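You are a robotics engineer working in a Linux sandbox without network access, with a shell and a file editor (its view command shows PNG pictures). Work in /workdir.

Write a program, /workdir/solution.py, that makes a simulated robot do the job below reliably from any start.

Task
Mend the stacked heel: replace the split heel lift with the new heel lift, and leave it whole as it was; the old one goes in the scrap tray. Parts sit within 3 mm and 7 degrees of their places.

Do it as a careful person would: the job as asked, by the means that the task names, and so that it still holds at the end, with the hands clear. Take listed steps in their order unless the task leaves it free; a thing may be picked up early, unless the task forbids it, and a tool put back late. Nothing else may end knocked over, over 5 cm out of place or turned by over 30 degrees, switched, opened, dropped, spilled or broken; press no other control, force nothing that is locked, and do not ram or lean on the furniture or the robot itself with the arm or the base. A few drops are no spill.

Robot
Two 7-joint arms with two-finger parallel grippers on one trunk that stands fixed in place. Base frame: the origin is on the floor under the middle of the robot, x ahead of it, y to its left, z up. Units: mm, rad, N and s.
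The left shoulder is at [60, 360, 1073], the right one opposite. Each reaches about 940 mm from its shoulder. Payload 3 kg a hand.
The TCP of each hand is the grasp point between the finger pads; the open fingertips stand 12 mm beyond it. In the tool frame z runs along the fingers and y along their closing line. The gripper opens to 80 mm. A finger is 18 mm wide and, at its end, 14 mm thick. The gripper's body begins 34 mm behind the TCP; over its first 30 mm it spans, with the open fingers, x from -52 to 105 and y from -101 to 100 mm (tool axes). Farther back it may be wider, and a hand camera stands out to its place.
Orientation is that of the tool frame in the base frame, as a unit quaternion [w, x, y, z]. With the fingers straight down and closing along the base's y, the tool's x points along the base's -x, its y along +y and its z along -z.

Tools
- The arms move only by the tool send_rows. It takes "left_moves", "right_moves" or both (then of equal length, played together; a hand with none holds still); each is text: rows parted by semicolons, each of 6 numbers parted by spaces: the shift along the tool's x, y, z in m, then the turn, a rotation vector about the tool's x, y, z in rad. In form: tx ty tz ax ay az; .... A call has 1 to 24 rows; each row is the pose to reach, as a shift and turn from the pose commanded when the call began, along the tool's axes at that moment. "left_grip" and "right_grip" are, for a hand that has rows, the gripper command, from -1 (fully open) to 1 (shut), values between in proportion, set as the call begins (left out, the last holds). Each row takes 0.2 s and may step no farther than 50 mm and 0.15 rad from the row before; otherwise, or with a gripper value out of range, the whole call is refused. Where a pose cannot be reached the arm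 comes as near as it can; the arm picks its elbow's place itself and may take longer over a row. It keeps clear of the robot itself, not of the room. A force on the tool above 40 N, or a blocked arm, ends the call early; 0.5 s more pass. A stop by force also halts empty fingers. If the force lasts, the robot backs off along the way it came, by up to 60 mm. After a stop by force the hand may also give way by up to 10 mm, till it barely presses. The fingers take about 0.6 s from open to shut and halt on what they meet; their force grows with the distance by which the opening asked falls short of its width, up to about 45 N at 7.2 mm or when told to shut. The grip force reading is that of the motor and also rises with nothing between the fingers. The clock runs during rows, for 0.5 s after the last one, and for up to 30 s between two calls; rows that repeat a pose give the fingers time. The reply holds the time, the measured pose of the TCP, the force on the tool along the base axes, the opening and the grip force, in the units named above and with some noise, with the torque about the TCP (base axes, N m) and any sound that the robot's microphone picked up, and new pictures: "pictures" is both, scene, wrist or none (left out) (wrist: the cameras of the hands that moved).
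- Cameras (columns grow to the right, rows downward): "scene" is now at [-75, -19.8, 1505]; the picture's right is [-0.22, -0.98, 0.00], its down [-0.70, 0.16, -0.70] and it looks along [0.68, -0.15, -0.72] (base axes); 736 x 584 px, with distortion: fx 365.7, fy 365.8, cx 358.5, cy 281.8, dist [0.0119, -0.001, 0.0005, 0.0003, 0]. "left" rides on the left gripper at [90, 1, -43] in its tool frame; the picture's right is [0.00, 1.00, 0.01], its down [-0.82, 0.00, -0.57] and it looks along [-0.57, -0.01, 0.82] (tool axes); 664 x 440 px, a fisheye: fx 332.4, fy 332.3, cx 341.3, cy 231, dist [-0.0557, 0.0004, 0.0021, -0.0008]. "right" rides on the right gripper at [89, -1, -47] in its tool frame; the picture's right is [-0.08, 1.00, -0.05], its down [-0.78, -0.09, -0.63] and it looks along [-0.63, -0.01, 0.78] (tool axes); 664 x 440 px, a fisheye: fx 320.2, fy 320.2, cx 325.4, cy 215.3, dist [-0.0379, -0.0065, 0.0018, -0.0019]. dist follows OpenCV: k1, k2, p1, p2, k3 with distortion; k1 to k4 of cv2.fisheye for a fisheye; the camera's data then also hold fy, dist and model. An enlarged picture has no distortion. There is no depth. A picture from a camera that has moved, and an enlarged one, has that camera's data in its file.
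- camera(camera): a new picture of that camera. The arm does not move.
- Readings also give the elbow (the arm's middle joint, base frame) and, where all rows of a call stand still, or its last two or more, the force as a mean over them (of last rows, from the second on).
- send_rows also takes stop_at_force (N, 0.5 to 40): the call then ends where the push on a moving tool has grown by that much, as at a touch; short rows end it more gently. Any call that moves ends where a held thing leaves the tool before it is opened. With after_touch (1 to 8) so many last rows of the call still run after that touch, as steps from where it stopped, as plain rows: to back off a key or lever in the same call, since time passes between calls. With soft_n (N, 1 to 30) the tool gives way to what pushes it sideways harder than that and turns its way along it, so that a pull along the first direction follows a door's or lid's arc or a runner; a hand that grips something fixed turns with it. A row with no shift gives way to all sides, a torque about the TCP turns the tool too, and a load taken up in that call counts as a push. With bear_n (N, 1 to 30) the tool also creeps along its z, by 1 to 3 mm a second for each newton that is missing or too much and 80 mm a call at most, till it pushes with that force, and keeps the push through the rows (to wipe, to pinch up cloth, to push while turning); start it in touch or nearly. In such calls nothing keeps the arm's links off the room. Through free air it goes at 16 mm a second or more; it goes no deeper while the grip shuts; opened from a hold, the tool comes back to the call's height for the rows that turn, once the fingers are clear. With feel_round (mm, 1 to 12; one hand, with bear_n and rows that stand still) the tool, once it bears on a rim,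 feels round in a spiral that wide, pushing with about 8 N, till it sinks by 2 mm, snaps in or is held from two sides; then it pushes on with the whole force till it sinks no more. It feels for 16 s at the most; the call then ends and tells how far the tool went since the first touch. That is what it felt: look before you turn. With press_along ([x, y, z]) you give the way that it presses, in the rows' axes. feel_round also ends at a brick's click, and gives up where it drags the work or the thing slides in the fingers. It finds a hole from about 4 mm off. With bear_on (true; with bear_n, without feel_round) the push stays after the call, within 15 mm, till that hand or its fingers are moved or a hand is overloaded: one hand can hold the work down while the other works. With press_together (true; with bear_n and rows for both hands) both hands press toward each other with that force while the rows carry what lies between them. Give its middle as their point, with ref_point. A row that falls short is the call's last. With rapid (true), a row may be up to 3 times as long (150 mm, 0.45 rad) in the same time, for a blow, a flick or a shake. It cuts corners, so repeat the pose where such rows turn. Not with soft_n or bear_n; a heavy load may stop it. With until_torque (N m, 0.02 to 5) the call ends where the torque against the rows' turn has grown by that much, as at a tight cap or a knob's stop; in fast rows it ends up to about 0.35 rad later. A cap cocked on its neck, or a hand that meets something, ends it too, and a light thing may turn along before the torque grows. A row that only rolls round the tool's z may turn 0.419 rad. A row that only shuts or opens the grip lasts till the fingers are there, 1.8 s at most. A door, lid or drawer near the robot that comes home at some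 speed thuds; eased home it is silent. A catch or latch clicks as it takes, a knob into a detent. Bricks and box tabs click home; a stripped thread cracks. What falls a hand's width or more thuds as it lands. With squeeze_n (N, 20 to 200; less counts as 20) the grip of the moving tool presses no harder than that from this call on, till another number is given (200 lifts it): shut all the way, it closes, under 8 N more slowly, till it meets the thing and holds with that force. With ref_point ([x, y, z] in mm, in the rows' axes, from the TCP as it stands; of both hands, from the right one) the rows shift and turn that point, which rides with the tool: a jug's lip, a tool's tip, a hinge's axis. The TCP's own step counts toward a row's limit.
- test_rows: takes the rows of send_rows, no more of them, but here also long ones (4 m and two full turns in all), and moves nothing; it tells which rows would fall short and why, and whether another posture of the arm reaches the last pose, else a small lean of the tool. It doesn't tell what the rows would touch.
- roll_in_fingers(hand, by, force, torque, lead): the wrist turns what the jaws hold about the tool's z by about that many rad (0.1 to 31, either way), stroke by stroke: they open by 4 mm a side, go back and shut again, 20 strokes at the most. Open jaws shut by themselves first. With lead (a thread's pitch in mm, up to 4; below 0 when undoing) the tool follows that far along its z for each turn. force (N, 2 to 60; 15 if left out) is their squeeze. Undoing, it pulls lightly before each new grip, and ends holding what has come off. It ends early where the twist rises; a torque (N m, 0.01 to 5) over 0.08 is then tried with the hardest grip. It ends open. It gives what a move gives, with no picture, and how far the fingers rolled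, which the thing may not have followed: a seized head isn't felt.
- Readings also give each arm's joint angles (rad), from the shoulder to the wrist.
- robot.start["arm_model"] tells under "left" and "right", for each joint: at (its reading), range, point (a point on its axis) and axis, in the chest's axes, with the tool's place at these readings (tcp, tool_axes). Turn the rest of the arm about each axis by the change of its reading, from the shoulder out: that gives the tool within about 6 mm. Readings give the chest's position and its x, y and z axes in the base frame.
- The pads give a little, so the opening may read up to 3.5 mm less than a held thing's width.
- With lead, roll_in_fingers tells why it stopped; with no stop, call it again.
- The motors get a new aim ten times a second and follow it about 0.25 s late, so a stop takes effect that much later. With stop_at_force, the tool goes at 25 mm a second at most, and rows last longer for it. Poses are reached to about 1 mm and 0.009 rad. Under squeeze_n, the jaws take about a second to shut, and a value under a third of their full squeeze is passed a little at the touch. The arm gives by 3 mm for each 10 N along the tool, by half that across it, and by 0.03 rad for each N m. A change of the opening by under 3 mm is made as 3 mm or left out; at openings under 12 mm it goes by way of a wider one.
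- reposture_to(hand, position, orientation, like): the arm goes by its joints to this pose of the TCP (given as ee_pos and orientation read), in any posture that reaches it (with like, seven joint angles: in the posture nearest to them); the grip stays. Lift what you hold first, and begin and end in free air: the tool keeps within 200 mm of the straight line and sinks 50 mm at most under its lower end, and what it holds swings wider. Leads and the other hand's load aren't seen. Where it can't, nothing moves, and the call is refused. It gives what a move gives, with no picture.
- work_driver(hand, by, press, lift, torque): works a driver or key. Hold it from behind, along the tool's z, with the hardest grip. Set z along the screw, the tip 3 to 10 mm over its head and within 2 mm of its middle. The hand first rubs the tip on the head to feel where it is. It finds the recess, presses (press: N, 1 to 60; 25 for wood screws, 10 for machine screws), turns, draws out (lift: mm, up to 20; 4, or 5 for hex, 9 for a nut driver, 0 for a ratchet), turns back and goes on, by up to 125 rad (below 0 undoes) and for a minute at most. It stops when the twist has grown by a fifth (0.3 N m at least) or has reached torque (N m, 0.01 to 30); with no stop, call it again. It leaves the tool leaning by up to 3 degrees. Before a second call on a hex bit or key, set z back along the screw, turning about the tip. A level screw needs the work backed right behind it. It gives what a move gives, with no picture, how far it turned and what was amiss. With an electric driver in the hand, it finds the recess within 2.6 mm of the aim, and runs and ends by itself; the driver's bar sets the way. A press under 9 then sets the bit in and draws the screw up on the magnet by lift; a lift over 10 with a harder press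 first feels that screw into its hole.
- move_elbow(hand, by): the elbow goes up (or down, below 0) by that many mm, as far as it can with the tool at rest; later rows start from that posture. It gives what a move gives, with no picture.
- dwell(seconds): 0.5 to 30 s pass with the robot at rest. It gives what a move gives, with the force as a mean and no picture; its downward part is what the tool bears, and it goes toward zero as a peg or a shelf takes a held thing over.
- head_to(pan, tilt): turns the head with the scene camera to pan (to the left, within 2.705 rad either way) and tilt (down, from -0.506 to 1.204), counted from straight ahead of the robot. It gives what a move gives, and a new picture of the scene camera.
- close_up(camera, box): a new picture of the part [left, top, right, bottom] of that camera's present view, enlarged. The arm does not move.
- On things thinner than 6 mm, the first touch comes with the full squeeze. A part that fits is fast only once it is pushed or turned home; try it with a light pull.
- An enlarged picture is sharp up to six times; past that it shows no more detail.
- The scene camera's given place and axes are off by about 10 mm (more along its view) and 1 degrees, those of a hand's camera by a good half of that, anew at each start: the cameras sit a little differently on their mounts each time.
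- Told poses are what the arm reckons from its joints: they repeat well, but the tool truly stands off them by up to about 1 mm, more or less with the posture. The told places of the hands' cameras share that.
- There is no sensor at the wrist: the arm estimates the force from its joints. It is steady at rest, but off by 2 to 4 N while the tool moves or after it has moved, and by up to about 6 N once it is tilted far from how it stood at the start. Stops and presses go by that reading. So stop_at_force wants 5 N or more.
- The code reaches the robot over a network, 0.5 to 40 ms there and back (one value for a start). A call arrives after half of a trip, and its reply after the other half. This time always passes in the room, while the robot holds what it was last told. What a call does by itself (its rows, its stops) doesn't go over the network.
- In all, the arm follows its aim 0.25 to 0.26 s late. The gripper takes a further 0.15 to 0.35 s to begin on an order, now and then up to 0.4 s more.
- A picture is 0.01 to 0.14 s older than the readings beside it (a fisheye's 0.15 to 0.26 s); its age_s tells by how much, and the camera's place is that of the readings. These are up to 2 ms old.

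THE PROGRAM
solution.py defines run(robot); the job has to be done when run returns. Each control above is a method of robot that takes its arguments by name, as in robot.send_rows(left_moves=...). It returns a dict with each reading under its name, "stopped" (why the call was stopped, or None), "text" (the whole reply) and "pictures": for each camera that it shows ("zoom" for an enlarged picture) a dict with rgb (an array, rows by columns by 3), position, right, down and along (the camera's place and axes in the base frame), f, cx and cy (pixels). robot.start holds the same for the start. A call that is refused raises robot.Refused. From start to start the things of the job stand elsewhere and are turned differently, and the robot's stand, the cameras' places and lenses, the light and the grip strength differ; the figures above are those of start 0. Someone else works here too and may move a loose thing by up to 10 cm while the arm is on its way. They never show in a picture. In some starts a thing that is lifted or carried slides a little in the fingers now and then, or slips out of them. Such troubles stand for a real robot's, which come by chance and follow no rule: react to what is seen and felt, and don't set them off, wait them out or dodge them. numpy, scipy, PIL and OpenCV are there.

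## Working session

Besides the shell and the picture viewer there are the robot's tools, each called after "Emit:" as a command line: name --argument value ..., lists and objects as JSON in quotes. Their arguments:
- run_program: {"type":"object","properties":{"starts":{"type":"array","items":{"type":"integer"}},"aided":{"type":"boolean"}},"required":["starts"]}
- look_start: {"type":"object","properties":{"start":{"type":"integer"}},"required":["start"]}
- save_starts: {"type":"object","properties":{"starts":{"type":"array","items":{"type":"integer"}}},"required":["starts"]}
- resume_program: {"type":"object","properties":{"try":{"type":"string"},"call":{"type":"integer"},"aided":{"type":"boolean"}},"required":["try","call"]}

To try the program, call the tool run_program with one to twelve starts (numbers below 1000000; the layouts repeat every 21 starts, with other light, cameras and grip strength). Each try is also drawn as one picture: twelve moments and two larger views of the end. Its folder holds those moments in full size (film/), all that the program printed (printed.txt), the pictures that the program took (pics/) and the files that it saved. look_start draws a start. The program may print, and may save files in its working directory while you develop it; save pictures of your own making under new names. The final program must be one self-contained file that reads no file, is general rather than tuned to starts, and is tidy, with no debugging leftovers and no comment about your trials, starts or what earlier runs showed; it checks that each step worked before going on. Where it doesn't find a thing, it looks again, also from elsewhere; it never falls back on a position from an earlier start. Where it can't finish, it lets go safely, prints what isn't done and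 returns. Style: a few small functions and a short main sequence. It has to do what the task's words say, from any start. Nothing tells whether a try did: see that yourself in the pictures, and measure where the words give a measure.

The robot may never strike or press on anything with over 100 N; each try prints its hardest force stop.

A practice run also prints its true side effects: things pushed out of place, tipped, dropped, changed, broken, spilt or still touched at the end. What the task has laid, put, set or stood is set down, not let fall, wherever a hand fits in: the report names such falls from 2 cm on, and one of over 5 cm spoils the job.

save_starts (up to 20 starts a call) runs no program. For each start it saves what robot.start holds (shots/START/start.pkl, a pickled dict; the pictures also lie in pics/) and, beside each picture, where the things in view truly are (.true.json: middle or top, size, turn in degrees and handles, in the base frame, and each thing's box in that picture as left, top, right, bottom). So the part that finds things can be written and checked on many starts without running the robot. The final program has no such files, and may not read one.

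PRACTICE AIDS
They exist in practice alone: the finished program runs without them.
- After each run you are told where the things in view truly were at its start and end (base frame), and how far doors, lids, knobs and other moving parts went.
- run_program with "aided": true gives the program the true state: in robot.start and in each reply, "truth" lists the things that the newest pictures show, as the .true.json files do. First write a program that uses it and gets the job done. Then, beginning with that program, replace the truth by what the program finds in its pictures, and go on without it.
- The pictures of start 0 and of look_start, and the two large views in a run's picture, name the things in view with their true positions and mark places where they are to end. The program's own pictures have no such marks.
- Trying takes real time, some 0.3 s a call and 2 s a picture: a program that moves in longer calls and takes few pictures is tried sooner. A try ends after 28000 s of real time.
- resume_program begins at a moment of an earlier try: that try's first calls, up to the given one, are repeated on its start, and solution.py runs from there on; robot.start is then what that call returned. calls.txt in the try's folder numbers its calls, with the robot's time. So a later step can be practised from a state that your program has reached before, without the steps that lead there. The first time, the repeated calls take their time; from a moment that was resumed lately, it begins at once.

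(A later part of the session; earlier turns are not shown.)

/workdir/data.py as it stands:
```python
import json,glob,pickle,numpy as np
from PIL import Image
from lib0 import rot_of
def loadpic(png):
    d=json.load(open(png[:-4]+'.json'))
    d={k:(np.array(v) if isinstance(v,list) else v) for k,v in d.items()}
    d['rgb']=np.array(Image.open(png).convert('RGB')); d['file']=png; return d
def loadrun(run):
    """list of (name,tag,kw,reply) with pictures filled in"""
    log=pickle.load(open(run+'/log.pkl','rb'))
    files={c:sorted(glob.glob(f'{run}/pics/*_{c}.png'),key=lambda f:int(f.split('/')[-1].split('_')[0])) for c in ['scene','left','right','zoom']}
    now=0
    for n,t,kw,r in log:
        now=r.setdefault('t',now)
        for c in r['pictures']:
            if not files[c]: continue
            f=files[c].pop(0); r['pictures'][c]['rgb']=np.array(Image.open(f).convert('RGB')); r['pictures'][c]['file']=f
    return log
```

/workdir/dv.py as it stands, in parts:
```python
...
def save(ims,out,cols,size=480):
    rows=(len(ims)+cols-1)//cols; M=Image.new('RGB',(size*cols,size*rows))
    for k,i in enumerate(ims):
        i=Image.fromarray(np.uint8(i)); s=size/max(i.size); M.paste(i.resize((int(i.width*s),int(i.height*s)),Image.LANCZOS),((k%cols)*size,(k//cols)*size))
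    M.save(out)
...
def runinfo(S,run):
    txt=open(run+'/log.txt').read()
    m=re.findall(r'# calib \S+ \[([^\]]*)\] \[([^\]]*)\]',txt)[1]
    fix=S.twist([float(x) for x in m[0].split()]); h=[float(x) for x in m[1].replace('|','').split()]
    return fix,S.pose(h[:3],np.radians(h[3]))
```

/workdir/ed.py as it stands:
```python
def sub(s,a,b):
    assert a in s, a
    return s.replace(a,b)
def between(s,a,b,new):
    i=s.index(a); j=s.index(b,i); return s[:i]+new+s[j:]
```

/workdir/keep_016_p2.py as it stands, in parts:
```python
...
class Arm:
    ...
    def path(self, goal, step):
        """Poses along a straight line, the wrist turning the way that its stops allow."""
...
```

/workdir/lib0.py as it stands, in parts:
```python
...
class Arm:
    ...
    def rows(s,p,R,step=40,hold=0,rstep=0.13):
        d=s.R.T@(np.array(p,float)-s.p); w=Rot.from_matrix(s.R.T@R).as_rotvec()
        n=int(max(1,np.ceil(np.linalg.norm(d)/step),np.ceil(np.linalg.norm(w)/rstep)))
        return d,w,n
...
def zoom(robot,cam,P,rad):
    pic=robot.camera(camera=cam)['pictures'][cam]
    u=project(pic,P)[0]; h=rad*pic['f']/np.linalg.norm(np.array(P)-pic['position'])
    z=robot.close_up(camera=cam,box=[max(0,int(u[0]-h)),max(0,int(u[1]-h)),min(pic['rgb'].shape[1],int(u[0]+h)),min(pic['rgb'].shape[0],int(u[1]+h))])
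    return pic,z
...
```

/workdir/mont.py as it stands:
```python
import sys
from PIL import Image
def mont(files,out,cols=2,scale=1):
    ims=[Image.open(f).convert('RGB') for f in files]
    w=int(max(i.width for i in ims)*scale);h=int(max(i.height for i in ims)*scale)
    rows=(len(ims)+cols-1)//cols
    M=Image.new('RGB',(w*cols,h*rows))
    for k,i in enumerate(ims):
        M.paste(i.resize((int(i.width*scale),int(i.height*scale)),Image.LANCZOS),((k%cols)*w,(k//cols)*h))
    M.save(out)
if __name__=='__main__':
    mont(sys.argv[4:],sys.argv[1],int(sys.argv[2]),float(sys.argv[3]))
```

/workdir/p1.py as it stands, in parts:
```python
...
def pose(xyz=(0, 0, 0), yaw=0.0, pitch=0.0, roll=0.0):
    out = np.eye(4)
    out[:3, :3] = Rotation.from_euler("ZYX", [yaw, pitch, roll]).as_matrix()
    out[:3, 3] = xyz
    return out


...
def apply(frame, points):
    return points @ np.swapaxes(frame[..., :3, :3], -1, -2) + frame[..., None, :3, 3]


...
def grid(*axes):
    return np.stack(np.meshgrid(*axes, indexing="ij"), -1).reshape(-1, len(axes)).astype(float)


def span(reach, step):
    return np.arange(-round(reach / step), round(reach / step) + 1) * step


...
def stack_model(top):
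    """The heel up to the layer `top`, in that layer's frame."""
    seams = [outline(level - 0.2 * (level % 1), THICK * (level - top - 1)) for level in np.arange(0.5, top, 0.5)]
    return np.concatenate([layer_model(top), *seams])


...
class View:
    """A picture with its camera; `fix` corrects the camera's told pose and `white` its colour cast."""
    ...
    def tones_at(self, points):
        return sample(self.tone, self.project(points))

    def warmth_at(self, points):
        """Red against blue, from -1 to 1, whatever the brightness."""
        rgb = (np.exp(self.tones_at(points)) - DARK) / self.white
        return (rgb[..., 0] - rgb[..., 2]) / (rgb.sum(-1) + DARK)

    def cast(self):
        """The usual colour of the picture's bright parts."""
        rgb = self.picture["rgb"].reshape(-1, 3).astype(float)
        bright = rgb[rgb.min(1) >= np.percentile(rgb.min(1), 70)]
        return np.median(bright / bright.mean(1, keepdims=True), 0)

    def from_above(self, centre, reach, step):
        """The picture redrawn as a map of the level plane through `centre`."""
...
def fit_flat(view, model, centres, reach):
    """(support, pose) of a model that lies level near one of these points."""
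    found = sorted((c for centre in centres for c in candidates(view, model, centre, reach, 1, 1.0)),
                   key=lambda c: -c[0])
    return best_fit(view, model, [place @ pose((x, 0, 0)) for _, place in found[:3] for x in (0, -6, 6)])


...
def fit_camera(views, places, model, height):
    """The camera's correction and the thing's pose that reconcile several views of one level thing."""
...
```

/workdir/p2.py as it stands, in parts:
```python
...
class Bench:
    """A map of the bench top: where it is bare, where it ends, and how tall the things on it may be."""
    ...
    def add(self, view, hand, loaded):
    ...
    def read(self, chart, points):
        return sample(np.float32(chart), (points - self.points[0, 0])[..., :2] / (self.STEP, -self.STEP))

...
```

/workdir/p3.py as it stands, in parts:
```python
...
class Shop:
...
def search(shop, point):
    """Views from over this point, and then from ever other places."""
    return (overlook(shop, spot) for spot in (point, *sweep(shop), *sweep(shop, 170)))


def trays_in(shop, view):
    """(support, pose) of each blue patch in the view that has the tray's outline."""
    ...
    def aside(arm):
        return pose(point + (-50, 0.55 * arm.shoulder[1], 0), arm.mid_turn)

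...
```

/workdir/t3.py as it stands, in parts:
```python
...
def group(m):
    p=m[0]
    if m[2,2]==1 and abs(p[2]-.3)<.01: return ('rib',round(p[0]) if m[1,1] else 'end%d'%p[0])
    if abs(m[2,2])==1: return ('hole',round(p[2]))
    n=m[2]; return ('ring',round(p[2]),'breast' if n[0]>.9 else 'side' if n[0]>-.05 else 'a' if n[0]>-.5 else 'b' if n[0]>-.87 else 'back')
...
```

View /workdir/runs/043_start2005/film.png

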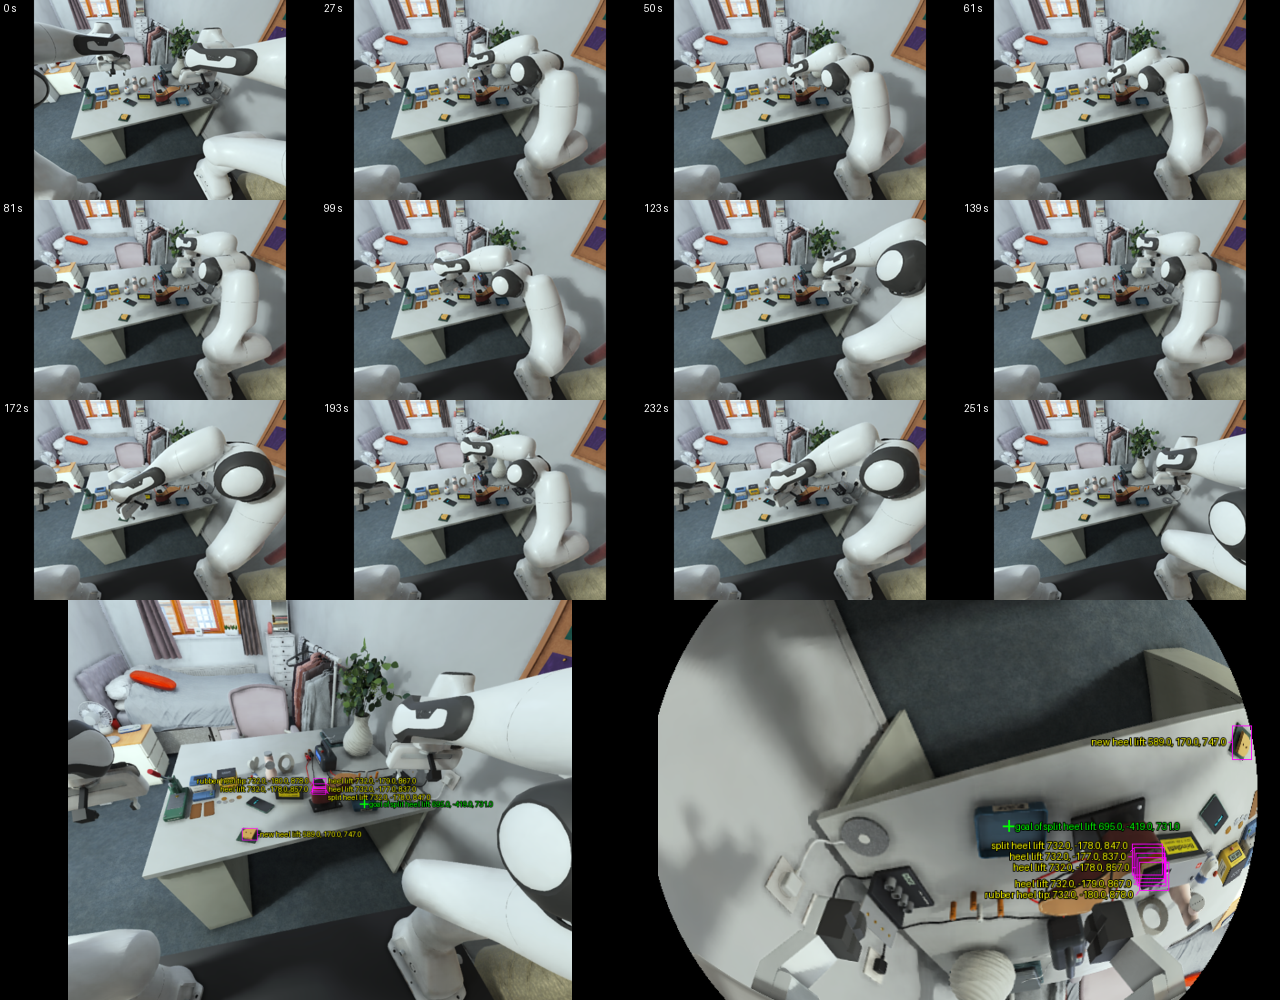

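```bash
cd /workdir && P=runs/043_start2005/pics; python3 mont.py v/a.png 3 0.75 $P/024_right.png $P/035_right.png $P/038_right.png $P/040_right.png $P/042_right.png $P/045_right.png $P/047_right.png $P/057_right.png $P/060_right.png $P/067_right.png $P/069_right.png $P/072_right.png; head -60 runs/043_start2005/calls.txt | cut -c1-120; cat replay.py
```

```text
1 15.5 s send_rows
2 17.2 s send_rows
3 17.2 s camera
4 17.4 s close_up
5 26.9 s send_rows
6 26.9 s close_up
7 31.8 s send_rows
8 31.8 s close_up
9 36.2 s send_rows
10 36.2 s close_up
11 40.8 s send_rows
12 40.8 s close_up
13 43.9 s send_rows
14 43.9 s close_up
15 47.3 s send_rows
16 47.4 s close_up
17 50.3 s send_rows
18 50.3 s close_up
19 52.9 s camera
20 54.3 s send_rows
21 55.6 s send_rows
22 57.5 s send_rows
23 61.2 s send_rows
24 63.6 s send_rows
25 64.7 s send_rows
26 67.2 s send_rows
27 68.4 s camera
28 73.5 s send_rows
29 73.5 s camera
30 75.8 s send_rows
31 75.8 s camera
32 78.1 s send_rows
33 78.1 s camera
34 80.8 s send_rows
35 80.9 s camera
36 83.5 s send_rows
37 83.5 s camera
38 91.7 s send_rows
39 91.7 s camera
40 95.5 s send_rows
41 95.6 s camera
42 98.6 s send_rows
43 98.6 s camera
44 102.0 s send_rows
45 102.0 s camera
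46 105.4 s send_rows
47 105.4 s camera
48 108.6 s send_rows
49 108.6 s camera
50 114.3 s send_rows
51 114.3 s camera
52 116.9 s send_rows
53 116.9 s camera
54 119.9 s send_rows
55 119.9 s camera
56 122.9 s send_rows
57 122.9 s camera
58 125.8 s send_rows
59 125.8 s camera
60 131.6 s send_rows
"""rebuild the bench map of a run from its pictures"""
import sys,pickle,glob,types,numpy as np
from PIL import Image
import solution as S, dv
def load(run,until=1e9):
    run='runs/'+run
    log=pickle.load(open(run+'/log.pkl','rb'))
    files={c:sorted(glob.glob(f'{run}/pics/*_{c}.png'),key=lambda f:int(f.split('/')[-1].split('_')[0])) for c in ['scene','left','right','zoom']}
    fix,heel=dv.runinfo(S,run)
    out=[];now=0;last=log[0][3]
    for n,_,kw,r in log:
        now=r.get('t',now)
        if 'right_ee_pos' in r: last=r
        for c,p in r['pictures'].items():
            if files[c]:
                f=files[c].pop(0)
                if now<=until: p['rgb']=np.array(Image.open(f).convert('RGB')); p['file']=f; out.append((now,n,c,p,last))
    shop=S.Shop(types.SimpleNamespace(start=log[0][3])); shop.heel=heel; shop.main,shop.style=S.choose_arm(shop); shop.main.fix=fix
    return shop,out
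def views(shop,out):
    a=shop.main
    for now,n,c,p,last in out:
        if n=='camera' and c==a.side:
            a.reply=last
            if abs(a.hand[2,0])>0.01 or a.distance(a.hand[:3,3])>715 and a.hand[2,3]>shop.clear_z+50: yield now,S.View(p,a.fix),a.hand
```

View /workdir/v/a.png

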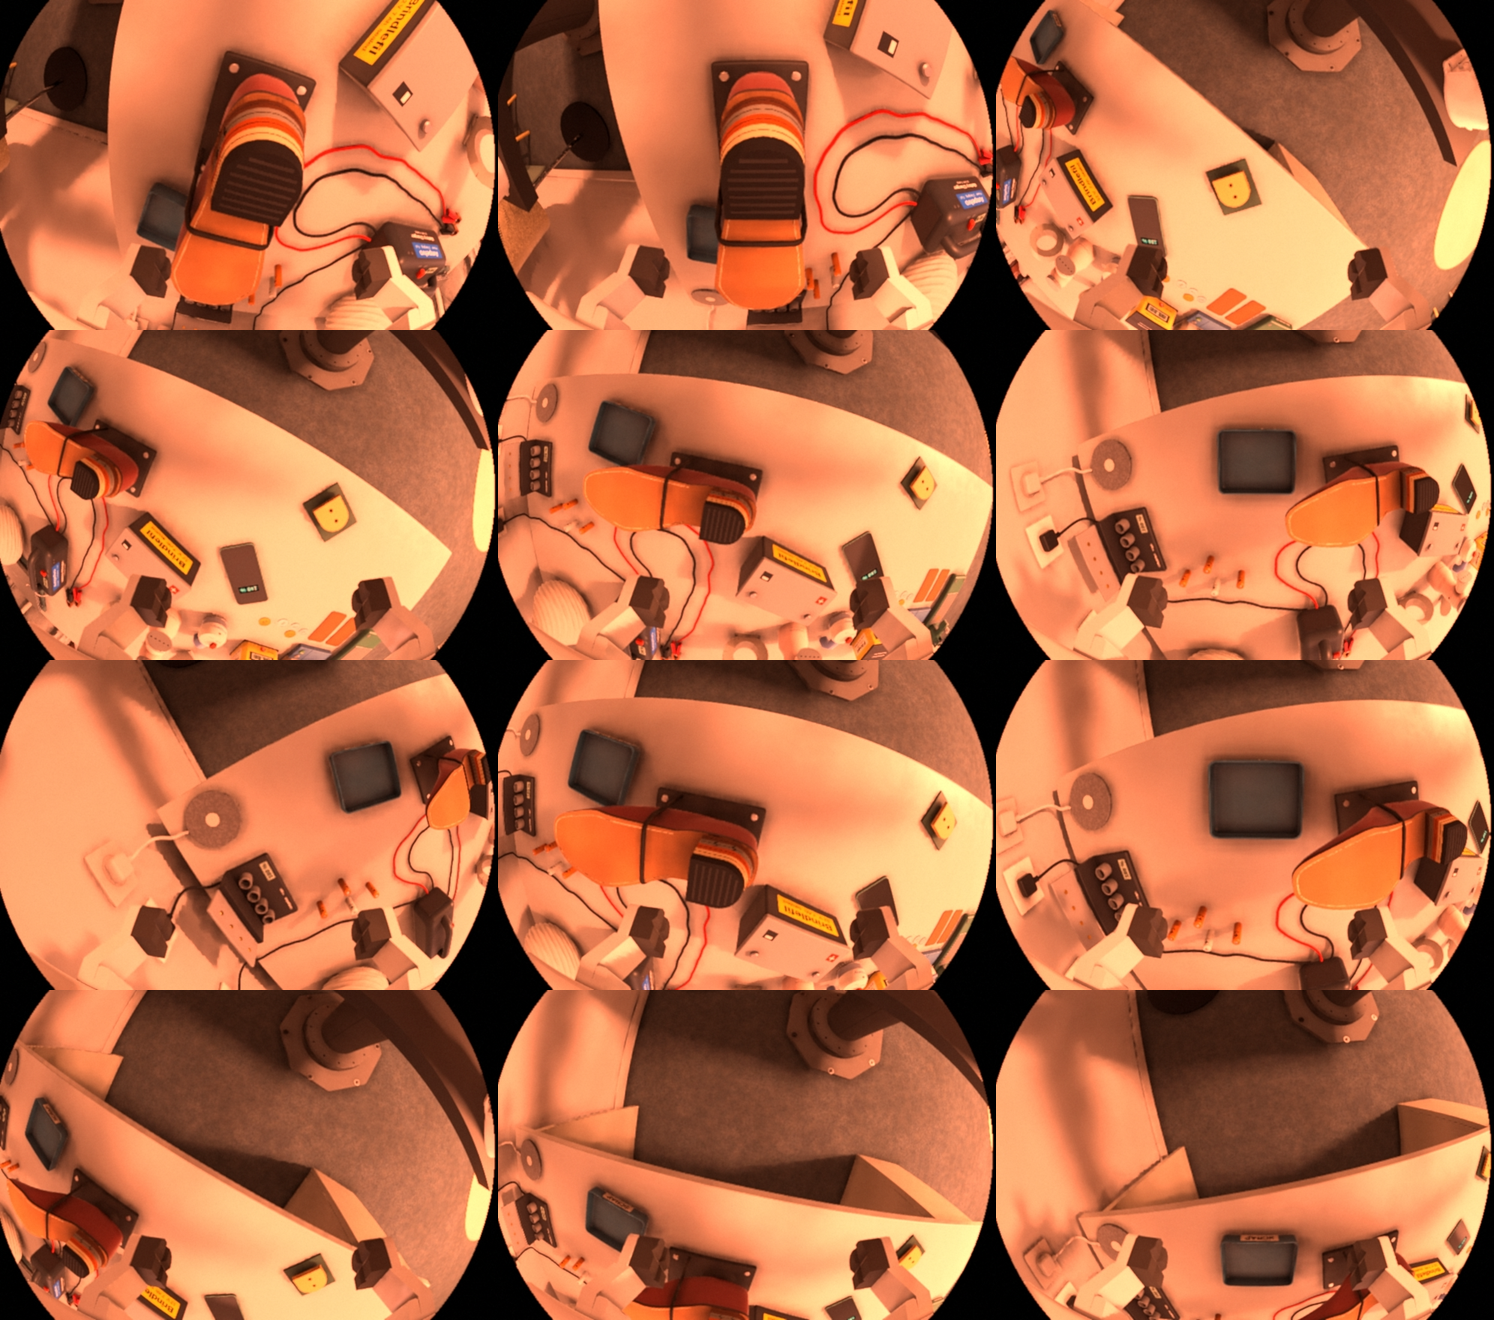

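```bash
cd /workdir && cat > t_cast.py <<'EOF'
import numpy as np, glob, solution as S
from data import loadpic
P='runs/043_start2005/pics/'
v=S.View(loadpic(P+'024_right.png')); w=v.cast(); print('white',w)
rgb=v.picture['rgb'].reshape(-1,3).astype(float)
b=rgb[rgb.min(1)>=np.percentile(rgb.min(1),70)]
print('bright median',np.median(b,0),'clipped share',(b.max(1)>=250).mean())
for lo,hi in ((60,100),(100,150),(150,200),(200,230),(230,245),(245,256)):
    q=rgb[(rgb.max(1)>=lo)&(rgb.max(1)<hi)]; print(lo,hi,len(q),np.median(q/q.mean(1,keepdims=True),0).round(2))
tray=S.pose((695,-419,753),np.radians(-95))
for n in ('040','042','045','047','060'):
    v=S.View(loadpic(P+n+'_right.png'),white=w)
    pts=S.apply(tray,S.grid(S.span(45,5),S.span(35,5),[0]))
    print(n,np.percentile(v.warmth_at(pts),[10,50,90]).round(3),np.median(np.exp(v.tones_at(pts))-20,0).round(), v.cast().round(2))
EOF
python3 t_cast.py; ls runs | wc -l; cat dv.py | head -40
```

```text
white [1.42226488 0.93680297 0.63770795]
bright median [255. 167. 114.] clipped share 0.977430969661862
60 100 27121 [1.71 0.81 0.48]
100 150 27257 [1.65 0.83 0.52]
150 200 33815 [1.62 0.84 0.54]
200 230 26080 [1.6  0.85 0.55]
230 245 17013 [1.59 0.85 0.56]
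245 256 122571 [1.47 0.92 0.61]
040 [-0.078 -0.06  -0.004] [75. 51. 40.] [1.32 1.01 0.67]
042 [-0.074 -0.058 -0.028] [80. 55. 44.] [1.38 0.97 0.65]
045 [-0.077 -0.061 -0.031] [85. 59. 47.] [1.39 0.96 0.65]
047 [-0.08  -0.064 -0.034] [83. 58. 46.] [1.42 0.95 0.64]
060 [-0.076 -0.059 -0.024] [85. 59. 46.] [1.43 0.94 0.63]
126
from data import *
import cv2,time
def overlay(S,view,model,place,scale=1):
    im=np.ascontiguousarray((255*(view.picture['rgb']/255.)**0.7).astype('u1'))
    pts,px,n,g=S.edge_matches(view,model,place,0.5)
    for p,gg in zip(view.project(S.apply(place,pts)),g):
        cv2.circle(im,tuple(np.int32(np.clip(p,-1e4,1e4)*16)),24,(0,255,0) if abs(gg)<0.3 else (255,0,0),-1,cv2.LINE_AA,4)
    return im
def save(ims,out,cols,size=480):
    rows=(len(ims)+cols-1)//cols; M=Image.new('RGB',(size*cols,size*rows))
    for k,i in enumerate(ims):
        i=Image.fromarray(np.uint8(i)); s=size/max(i.size); M.paste(i.resize((int(i.width*s),int(i.height*s)),Image.LANCZOS),((k%cols)*size,(k//cols)*size))
    M.save(out)
def truepose(S,t):
    L=t['size'][0]
    return S.pose(t['centre'],np.radians(t['yaw']))@S.pose((L/2-26,0,5))
def find(r,name): return [t for t in r['truth'] if t['name']==name][0]
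def fmt(S,T):
    u=S.untwist(T); return '[%.2f %.2f %.2f | %.2f %.2f %.2f]'%(*u[:3],*np.degrees(u[3:]))
import re
def runinfo(S,run):
    txt=open(run+'/log.txt').read()
    m=re.findall(r'# calib \S+ \[([^\]]*)\] \[([^\]]*)\]',txt)[1]
    fix=S.twist([float(x) for x in m[0].split()]); h=[float(x) for x in m[1].replace('|','').split()]
    return fix,S.pose(h[:3],np.radians(h[3]))
```

```bash
cd /workdir && cat > t_cast2.py <<'EOF'
import numpy as np, glob, re, os, json, solution as S, dv
from data import loadpic
def cast_new(v):
    rgb=v.picture['rgb'].reshape(-1,3).astype(float)
    rgb=rgb[(rgb.max(1)<245)&(rgb.min(1)>10)]
    b=rgb[rgb.min(1)>=np.percentile(rgb.min(1),65)]
    return np.median(b/b.mean(1,keepdims=True),0)
seen=set(); rows=[]
for run in sorted(glob.glob('runs/*'),reverse=True):
    st=run.split('start')[-1]
    if st in seen: continue
    if os.path.exists(run+'/log.txt'):
        txt=open(run+'/log.txt').read()
        m=re.findall(r'# tray (\S+) \[([^\]]*)\]',txt)[:8]
        if not m or len(re.findall('# calib',txt))<2: continue
        f,p=max(m,key=lambda x:float(x[0])); h=[float(x) for x in p.replace('|','').split()]
        if float(f)<0.85: continue
        tray=S.pose(h[:3],np.radians(h[3]))
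        try: fix,heel=dv.runinfo(S,run)
        except Exception: continue
    elif st=='2005': tray=S.pose((695,-419,753),np.radians(-95)); fix=np.eye(4)
    else: continue
    seen.add(st)
    files=sorted(glob.glob(run+'/pics/*_right.png')+glob.glob(run+'/pics/*_left.png'))
    zooms=sorted(glob.glob(run+'/pics/*_zoom.png'))
    files=[f for f in files if f>zooms[6]][:7]
    v=S.View(loadpic(files[0])); w0,w1=v.cast(),cast_new(v)
    views=[S.View(loadpic(f),fix) for f in files[2:]]
    b=min(views,key=lambda v:np.linalg.norm(v.camera[:2,3]-tray[:2,3]))
    ins=S.apply(tray,S.grid(S.span(45,5),S.span(35,5),[0]))
    g=S.grid(S.span(110,5),S.span(70,5),[-26]); out=S.apply(tray,g[np.abs(g[:,0])>80])
    r=[]
    for w in (w0,w1):
        b.white=w; r+= [*np.percentile(b.warmth_at(ins),[50,95]),*np.percentile(b.warmth_at(out),[3,50])]
    rows.append((r[0],st,w0.round(2),w1.round(2),np.round(r,2),b.picture['file']))
for r in sorted(rows,key=lambda r:-r[0]): print(*r[1:5])
import pickle; pickle.dump(rows,open('v/cast_rows.pkl','wb'))
EOF
python3 t_cast2.py
```

```text
2005 [1.42 0.94 0.64] [1.6  0.85 0.56] [-0.06 -0.02  0.07  0.08 -0.13 -0.09 -0.02 -0.  ]
30 [0.97 1.03 0.99] [0.97 1.03 0.99] [-0.13 -0.   -0.06  0.   -0.13 -0.   -0.06  0.  ]
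114 [1.09 0.97 0.94] [1.09 0.97 0.94] [-0.14 -0.12 -0.    0.   -0.14 -0.12 -0.    0.  ]
1014 [1.01 1.04 0.95] [1.01 1.04 0.95] [-0.15 -0.13  0.01  0.01 -0.15 -0.13  0.01  0.01]
32 [0.99 1.03 0.98] [0.99 1.03 0.98] [-0.15 -0.14 -0.    0.01 -0.15 -0.14 -0.    0.01]
31 [1.07 1.01 0.92] [1.08 1.01 0.92] [-0.16 -0.13 -0.    0.   -0.16 -0.13 -0.    0.  ]
69 [1.05 1.01 0.94] [1.05 1.01 0.94] [-0.16 -0.13 -0.01  0.   -0.16 -0.14 -0.01  0.  ]
29 [0.99 0.98 1.03] [0.99 0.98 1.03] [-0.16 -0.14 -0.01  0.   -0.17 -0.14 -0.01  0.  ]
37 [1.02 1.04 0.94] [1.02 1.04 0.94] [-0.17 -0.13 -0.    0.   -0.17 -0.13 -0.    0.  ]
19 [1.03 1.   0.98] [1.03 1.   0.98] [-0.17 -0.13 -0.    0.   -0.17 -0.13 -0.    0.  ]
16 [1.07 0.99 0.94] [1.07 0.99 0.94] [-0.18 -0.14  0.    0.   -0.18 -0.14  0.    0.  ]
8 [1.01 1.04 0.95] [1.01 1.04 0.95] [-0.18 -0.13  0.    0.01 -0.18 -0.13  0.    0.01]
11 [0.98 1.01 1.01] [0.98 1.01 1.01] [-0.18 -0.16 -0.03 -0.01 -0.18 -0.16 -0.03 -0.01]
1008 [1.01 1.   0.99] [1.01 1.   0.99] [-0.18 -0.16 -0.01 -0.   -0.18 -0.16 -0.01 -0.  ]
33 [1. 1. 1.] [1.   1.   0.99] [-0.19 -0.15 -0.01 -0.01 -0.19 -0.15 -0.01 -0.01]
7 [0.98 1.   1.03] [0.98 1.   1.03] [-0.19  0.23 -0.    0.01 -0.19  0.23 -0.    0.01]
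1003 [1.03 1.01 0.96] [1.04 1.01 0.95] [-0.19 -0.15 -0.    0.01 -0.19 -0.15 -0.    0.01]
175 [1.04 1.01 0.95] [1.04 1.01 0.95] [-0.19  0.   -0.23 -0.   -0.19  0.   -0.23 -0.  ]
18 [0.92 1.06 1.02] [0.92 1.06 1.02] [-0.19 -0.16 -0.01  0.   -0.19 -0.16 -0.01  0.  ]
49 [1.01 1.04 0.94] [1.01 1.04 0.94] [-0.19  0.01 -0.26  0.   -0.19  0.01 -0.26  0.  ]
21 [1.09 0.98 0.92] [1.1  0.98 0.92] [-0.19 -0.15 -0.01 -0.   -0.2  -0.15 -0.01 -0.  ]
1001 [1.02 0.98 1.  ] [1.02 0.98 1.  ] [-0.19 -0.17 -0.01  0.   -0.2  -0.17 -0.01  0.  ]
4 [1.01 0.98 1.01] [1.01 0.98 1.01] [-0.2  -0.15 -0.   -0.   -0.2  -0.15 -0.   -0.  ]
1015 [1.03 1.01 0.96] [1.03 1.01 0.96] [-0.2  -0.17 -0.    0.01 -0.2  -0.17 -0.    0.01]
1016 [1.08 0.97 0.95] [1.08 0.97 0.95] [-0.2  -0.17 -0.    0.01 -0.2  -0.17 -0.    0.01]
1010 [1.02 0.97 1.01] [1.02 0.97 1.01] [-0.2  -0.17 -0.   -0.   -0.2  -0.17 -0.   -0.  ]
1002 [0.99 0.98 1.03] [0.99 0.98 1.03] [-0.2  -0.17 -0.01 -0.   -0.2  -0.17 -0.01 -0.  ]
50 [1.04 1.   0.96] [1.04 1.   0.96] [-0.2  -0.14 -0.01  0.   -0.2  -0.14 -0.01  0.  ]
15 [1.05 1.03 0.93] [1.05 1.03 0.92] [-0.2  -0.17 -0.    0.01 -0.21 -0.17 -0.01  0.  ]
1011 [1.05 0.99 0.96] [1.05 0.99 0.96] [-0.2  -0.17 -0.03  0.   -0.2  -0.17 -0.03  0.  ]
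261 [1.06 0.98 0.96] [1.06 0.98 0.96] [-0.2   0.34 -0.    0.   -0.21  0.34 -0.    0.  ]
34 [0.97 1.01 1.02] [0.97 1.01 1.02] [-0.21 -0.17 -0.01 -0.   -0.21 -0.17 -0.01 -0.  ]
1007 [1.09 1.02 0.89] [1.09 1.02 0.89] [-0.21 -0.14 -0.01 -0.   -0.21 -0.14 -0.01 -0.  ]
22 [1.07 1.03 0.9 ] [1.07 1.03 0.9 ] [-0.21 -0.17  0.    0.01 -0.21 -0.17  0.    0.01]
17 [0.99 1.02 0.99] [0.99 1.02 0.99] [-0.21 -0.18 -0.01  0.01 -0.21 -0.18 -0.01  0.01]
93 [1.05 1.   0.95] [1.05 1.   0.95] [-0.21  0.19 -0.01 -0.   -0.22  0.18 -0.01 -0.  ]
5 [1.   1.02 0.98] [1.   1.02 0.98] [-0.22 -0.16 -0.    0.   -0.22 -0.16 -0.    0.  ]
1005 [1.02 1.03 0.95] [1.02 1.03 0.95] [-0.22 -0.16 -0.    0.   -0.22 -0.16 -0.    0.  ]
3 [1.02 1.06 0.91] [1.02 1.06 0.91] [-0.22 -0.17 -0.03  0.01 -0.22 -0.17 -0.03  0.01]
23 [1.   1.05 0.95] [1.   1.05 0.95] [-0.22 -0.17 -0.01 -0.   -0.22 -0.17 -0.01 -0.  ]
1009 [0.95 1.06 0.99] [0.95 1.06 0.99] [-0.23 -0.18 -0.    0.   -0.23 -0.18 -0.    0.  ]
1012 [1.03 1.01 0.96] [1.04 1.01 0.95] [-0.23 -0.19  0.01  0.02 -0.23 -0.19  0.01  0.01]
1013 [1.03 0.99 0.98] [1.03 0.99 0.98] [-0.23 -0.16 -0.    0.   -0.23 -0.17 -0.    0.  ]
60 [1.06 1.03 0.91] [1.06 1.03 0.91] [-0.23 -0.19 -0.    0.   -0.23 -0.19 -0.    0.  ]
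14 [0.99 0.99 1.02] [0.99 0.99 1.02] [-0.24 -0.21 -0.01 -0.   -0.24 -0.21 -0.01 -0.  ]
40 [1.03 0.99 0.98] [1.03 0.99 0.98] [-0.24 -0.17 -0.01 -0.   -0.24 -0.17 -0.01 -0.  ]
27 [1.08 0.96 0.96] [1.08 0.96 0.96] [-0.25 -0.2  -0.08 -0.   -0.25 -0.2  -0.08 -0.  ]
```

```bash
cd /workdir && cat > t_cams.py <<'EOF'
import numpy as np, glob, cv2, re, sys
from PIL import Image
rows=[];seen=set()
for f in glob.glob('shots/*/pics/000_*.png')+glob.glob('runs/*/pics/000_*.png'):
    st=re.search(r'(?:shots/|start)(\d+)',f).group(1); cam=f.split('_')[-1][:-4]
    if (st,cam) in seen or cam=='zoom': continue
    seen.add((st,cam))
    im=np.array(Image.open(f).convert('RGB')); rgb=im.reshape(-1,3).astype(float)
    lit=rgb[rgb.max(1)>0]
    q=lit[(lit.max(1)<245)&(lit.min(1)>10)]; b=q[q.min(1)>=np.percentile(q.min(1),65)]
    w=np.median(b/b.mean(1,keepdims=True),0)
    g=im.mean(2).astype('f4')[60:-60,140:-140]
    hp=g-cv2.GaussianBlur(g,(0,0),1.2)
    g1=np.hypot(*np.gradient(cv2.GaussianBlur(g,(0,0),.7))); g3=np.hypot(*np.gradient(cv2.GaussianBlur(g,(0,0),3)))
    rows.append(dict(st=st,cam=cam,w=w.round(2),cast=np.ptp(w),clip=(lit.max(1)>=250).mean(),bright=np.percentile(lit.mean(1),80),noise=np.median(np.abs(hp)),sharp=np.percentile(g1,99.5)/np.percentile(g3,99.5),f=f))
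print(len(rows))
for cams in (('right','left'),):
  R=[r for r in rows if r['cam'] in cams]
  for k,s in (('cast',-1),('clip',-1),('bright',1),('noise',-1),('sharp',1)):
    print(k,'median',np.median([r[k] for r in R]).round(2),[(r['st'],r['cam'][0],round(float(r[k]),2)) for r in sorted(R,key=lambda r:s*r[k])[:12]])
print([(r['st'],r['w']) for r in sorted(rows,key=lambda r:-r['cast']) if r['cam']=='scene'][:5])
EOF
python3 t_cams.py; cat runs/043_start2005/pics/000_right.json; P=runs/043_start2005/pics; python3 mont.py v/a.png 3 0.6 $P/000_*.png $P/004_right.png $P/010_zoom.png $P/013_zoom.png
```

```text
528
cast median 0.07 [('2005', 'r', 1.01), ('177', 'r', 0.28), ('1001', 'l', 0.26), ('153', 'r', 0.25), ('5', 'l', 0.25), ('228', 'l', 0.23), ('49', 'r', 0.21), ('2009', 'r', 0.2), ('79', 'l', 0.2), ('1007', 'r', 0.2), ('420014', 'l', 0.19), ('70', 'r', 0.18)]
clip median 0.01 [('7', 'l', 0.44), ('2005', 'r', 0.43), ('1010', 'l', 0.29), ('195', 'l', 0.29), ('26', 'l', 0.29), ('1001', 'l', 0.29), ('64', 'r', 0.27), ('303', 'r', 0.27), ('112', 'l', 0.26), ('303', 'l', 0.26), ('53', 'l', 0.24), ('77', 'l', 0.23)]
bright median 187.33 [('27', 'l', 98.0), ('48', 'l', 113.0), ('6', 'r', 118.0), ('114', 'r', 120.67), ('30', 'r', 121.33), ('156', 'r', 128.0), ('420003', 'r', 128.0), ('420011', 'r', 129.67), ('177', 'r', 129.67), ('420009', 'r', 130.33), ('420011', 'l', 133.33), ('48', 'r', 133.33)]
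noise median 0.97 [('63', 'r', 1.81), ('51', 'r', 1.76), ('1003', 'r', 1.75), ('9', 'l', 1.74), ('69', 'r', 1.73), ('8', 'l', 1.73), ('1013', 'l', 1.71), ('2006', 'r', 1.7), ('420019', 'r', 1.69), ('2003', 'r', 1.68), ('4', 'l', 1.67), ('21', 'l', 1.67)]
sharp median 2.52 [('177', 'r', 1.57), ('114', 'r', 1.86), ('420009', 'r', 1.94), ('27', 'l', 1.97), ('44', 'l', 2.03), ('420005', 'r', 2.03), ('77', 'r', 2.03), ('26', 'r', 2.04), ('420002', 'r', 2.05), ('52', 'r', 2.05), ('13', 'l', 2.05), ('27', 'r', 2.06)]
[('44', array([1.21, 0.95, 0.84])), ('1005', array([1.07, 1.05, 0.87])), ('51', array([1.1 , 0.99, 0.91])), ('2', array([0.91, 1.01, 1.09])), ('45', array([1.1 , 0.97, 0.92]))]
{"position": [322.4, -327.4, 1179.7], "right": [0.0318, 0.9977, -0.0595], "down": [0.8254, 0.0074, 0.5646], "along": [0.5638, -0.067, -0.8232], "f": 332.8, "cx": 323.4, "cy": 214.9, "fy": 332.8, "dist": [-0.0709, -0.0049, 0.0004, -0.0017], "model": "fisheye", "age_s": 0.16}
```

View /workdir/v/a.png

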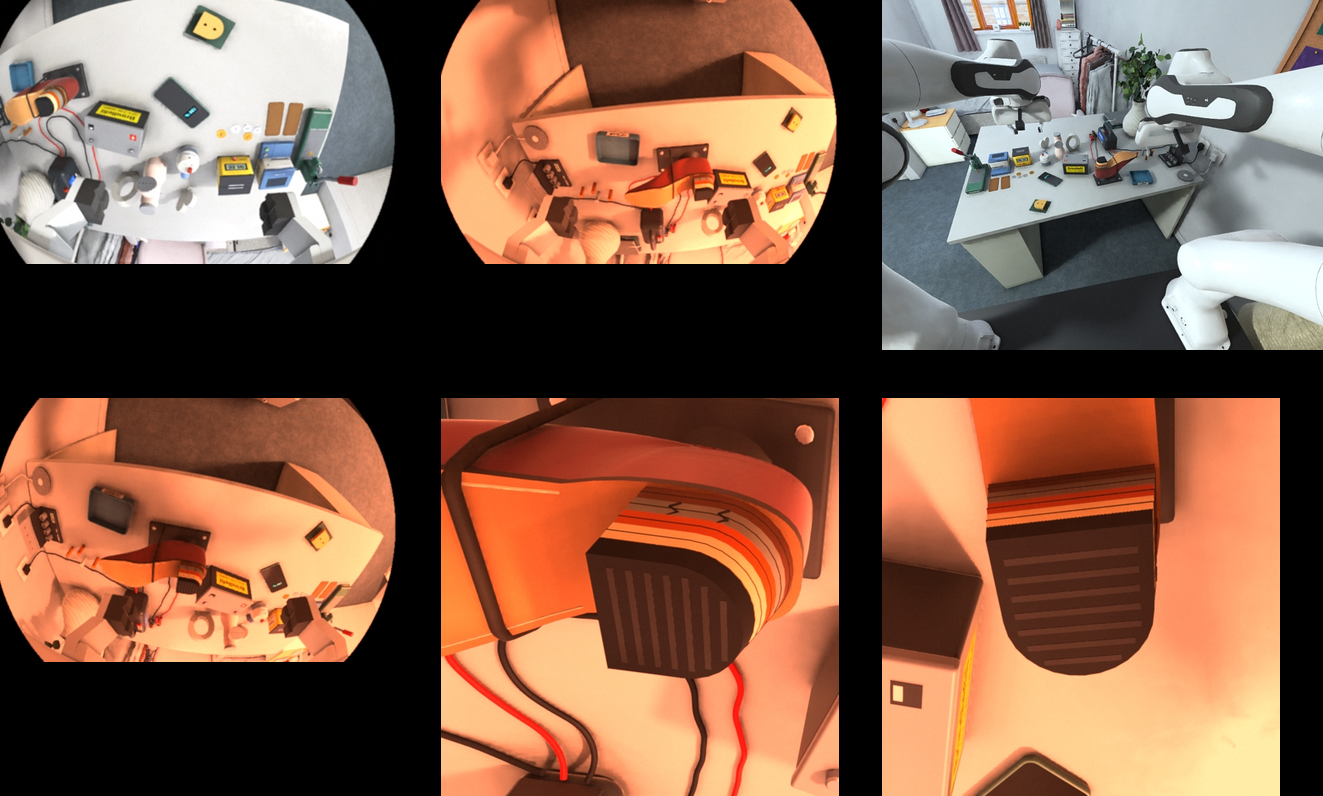

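```bash
cd /workdir && cat > e2.py <<'EOF'
from ed import *
s=open('p1.py').read()
s=sub(s,'''        """The usual colour of the picture's bright parts."""
        rgb = self.picture["rgb"].reshape(-1, 3).astype(float)
        bright = rgb[rgb.min(1) >= np.percentile(rgb.min(1), 70)]
''','''        """The usual colour of the picture's bright parts, overexposed ones aside."""
        rgb = self.picture["rgb"].reshape(-1, 3).astype(float)
        rgb = rgb[(rgb.min(1) > 10) & (rgb.max(1) < 245)]
        bright = rgb[rgb.min(1) >= np.percentile(rgb.min(1), 65)]
''')
open('p1.py','w').write(s)
EOF
python3 e2.py; python3 final.py; cat > t_tray.py <<'EOF'
import numpy as np, glob, types, solution as S, dv
from data import loadpic
P='runs/043_start2005/pics/'
w=S.View(loadpic(P+'024_right.png')).cast()
heel=S.pose((732,-179.5,883),np.radians(-83)); model=S.stack_model(4)
views=[S.View(loadpic(f)) for f in sorted(glob.glob(P+'*zoom.png'))[1:8]]
places=[S.fit_flat(v,model,heel[:3,3]+np.outer(S.span(12,6),S.UP),35)[1] for v in views]
fix,heel,worst=S.fit_camera(views,places,model,883); print(worst,dv.fmt(S,heel))
shop=types.SimpleNamespace(bench=S.Bench(heel)); ims=[]
for n in ('038','040','042','045','047','057','060','062'):
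    v=S.View(loadpic(P+n+'_right.png'),fix,w)
    print(n,[(round(f,2),dv.fmt(S,p)) for f,p in S.trays_in(shop,v)])
    plan,pts=v.from_above(np.r_[700,-300,754],420,1.5); wa=v.warmth_at(pts)
    ims.append(np.dstack([(wa<-0.09)*255,(wa<-0.06)*255,(wa<-0.04)*255]))
dv.save(ims,'v/a.png',4,330)
EOF
python3 t_tray.py
```

```text
unused: ['__init__', 'run']
undefined: []
long: []
1415 lines
2.1380125513103394 [731.71 -179.58 883.00 | 0.00 0.00 -83.27]
038 []
040 [(np.float64(0.35), '[721.16 45.92 754.00 | 0.00 0.00 44.37]'), (np.float64(0.34), '[844.34 284.14 754.00 | 0.00 0.00 1.50]')]
042 [(np.float64(0.33), '[689.92 -420.84 754.00 | 0.00 0.00 80.23]')]
045 [(np.float64(0.49), '[693.80 -422.84 754.00 | 0.00 0.00 85.05]'), (np.float64(0.49), '[693.88 -422.78 754.00 | 0.00 0.00 84.62]'), (np.float64(0.35), '[935.97 -291.65 754.00 | 0.00 0.00 177.04]')]
047 [(np.float64(0.5), '[685.07 -410.65 754.00 | 0.00 0.00 79.33]'), (np.float64(0.28), '[923.60 -302.13 754.00 | 0.00 0.00 178.02]')]
057 [(np.float64(0.47), '[683.78 -411.29 754.00 | 0.00 0.00 84.09]')]
060 [(np.float64(0.88), '[693.42 -418.49 754.00 | 0.00 0.00 85.17]')]
062 [(np.float64(0.71), '[695.77 -416.25 754.00 | 0.00 0.00 86.15]'), (np.float64(0.3), '[898.68 -282.40 754.00 | 0.00 0.00 47.17]')]
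```

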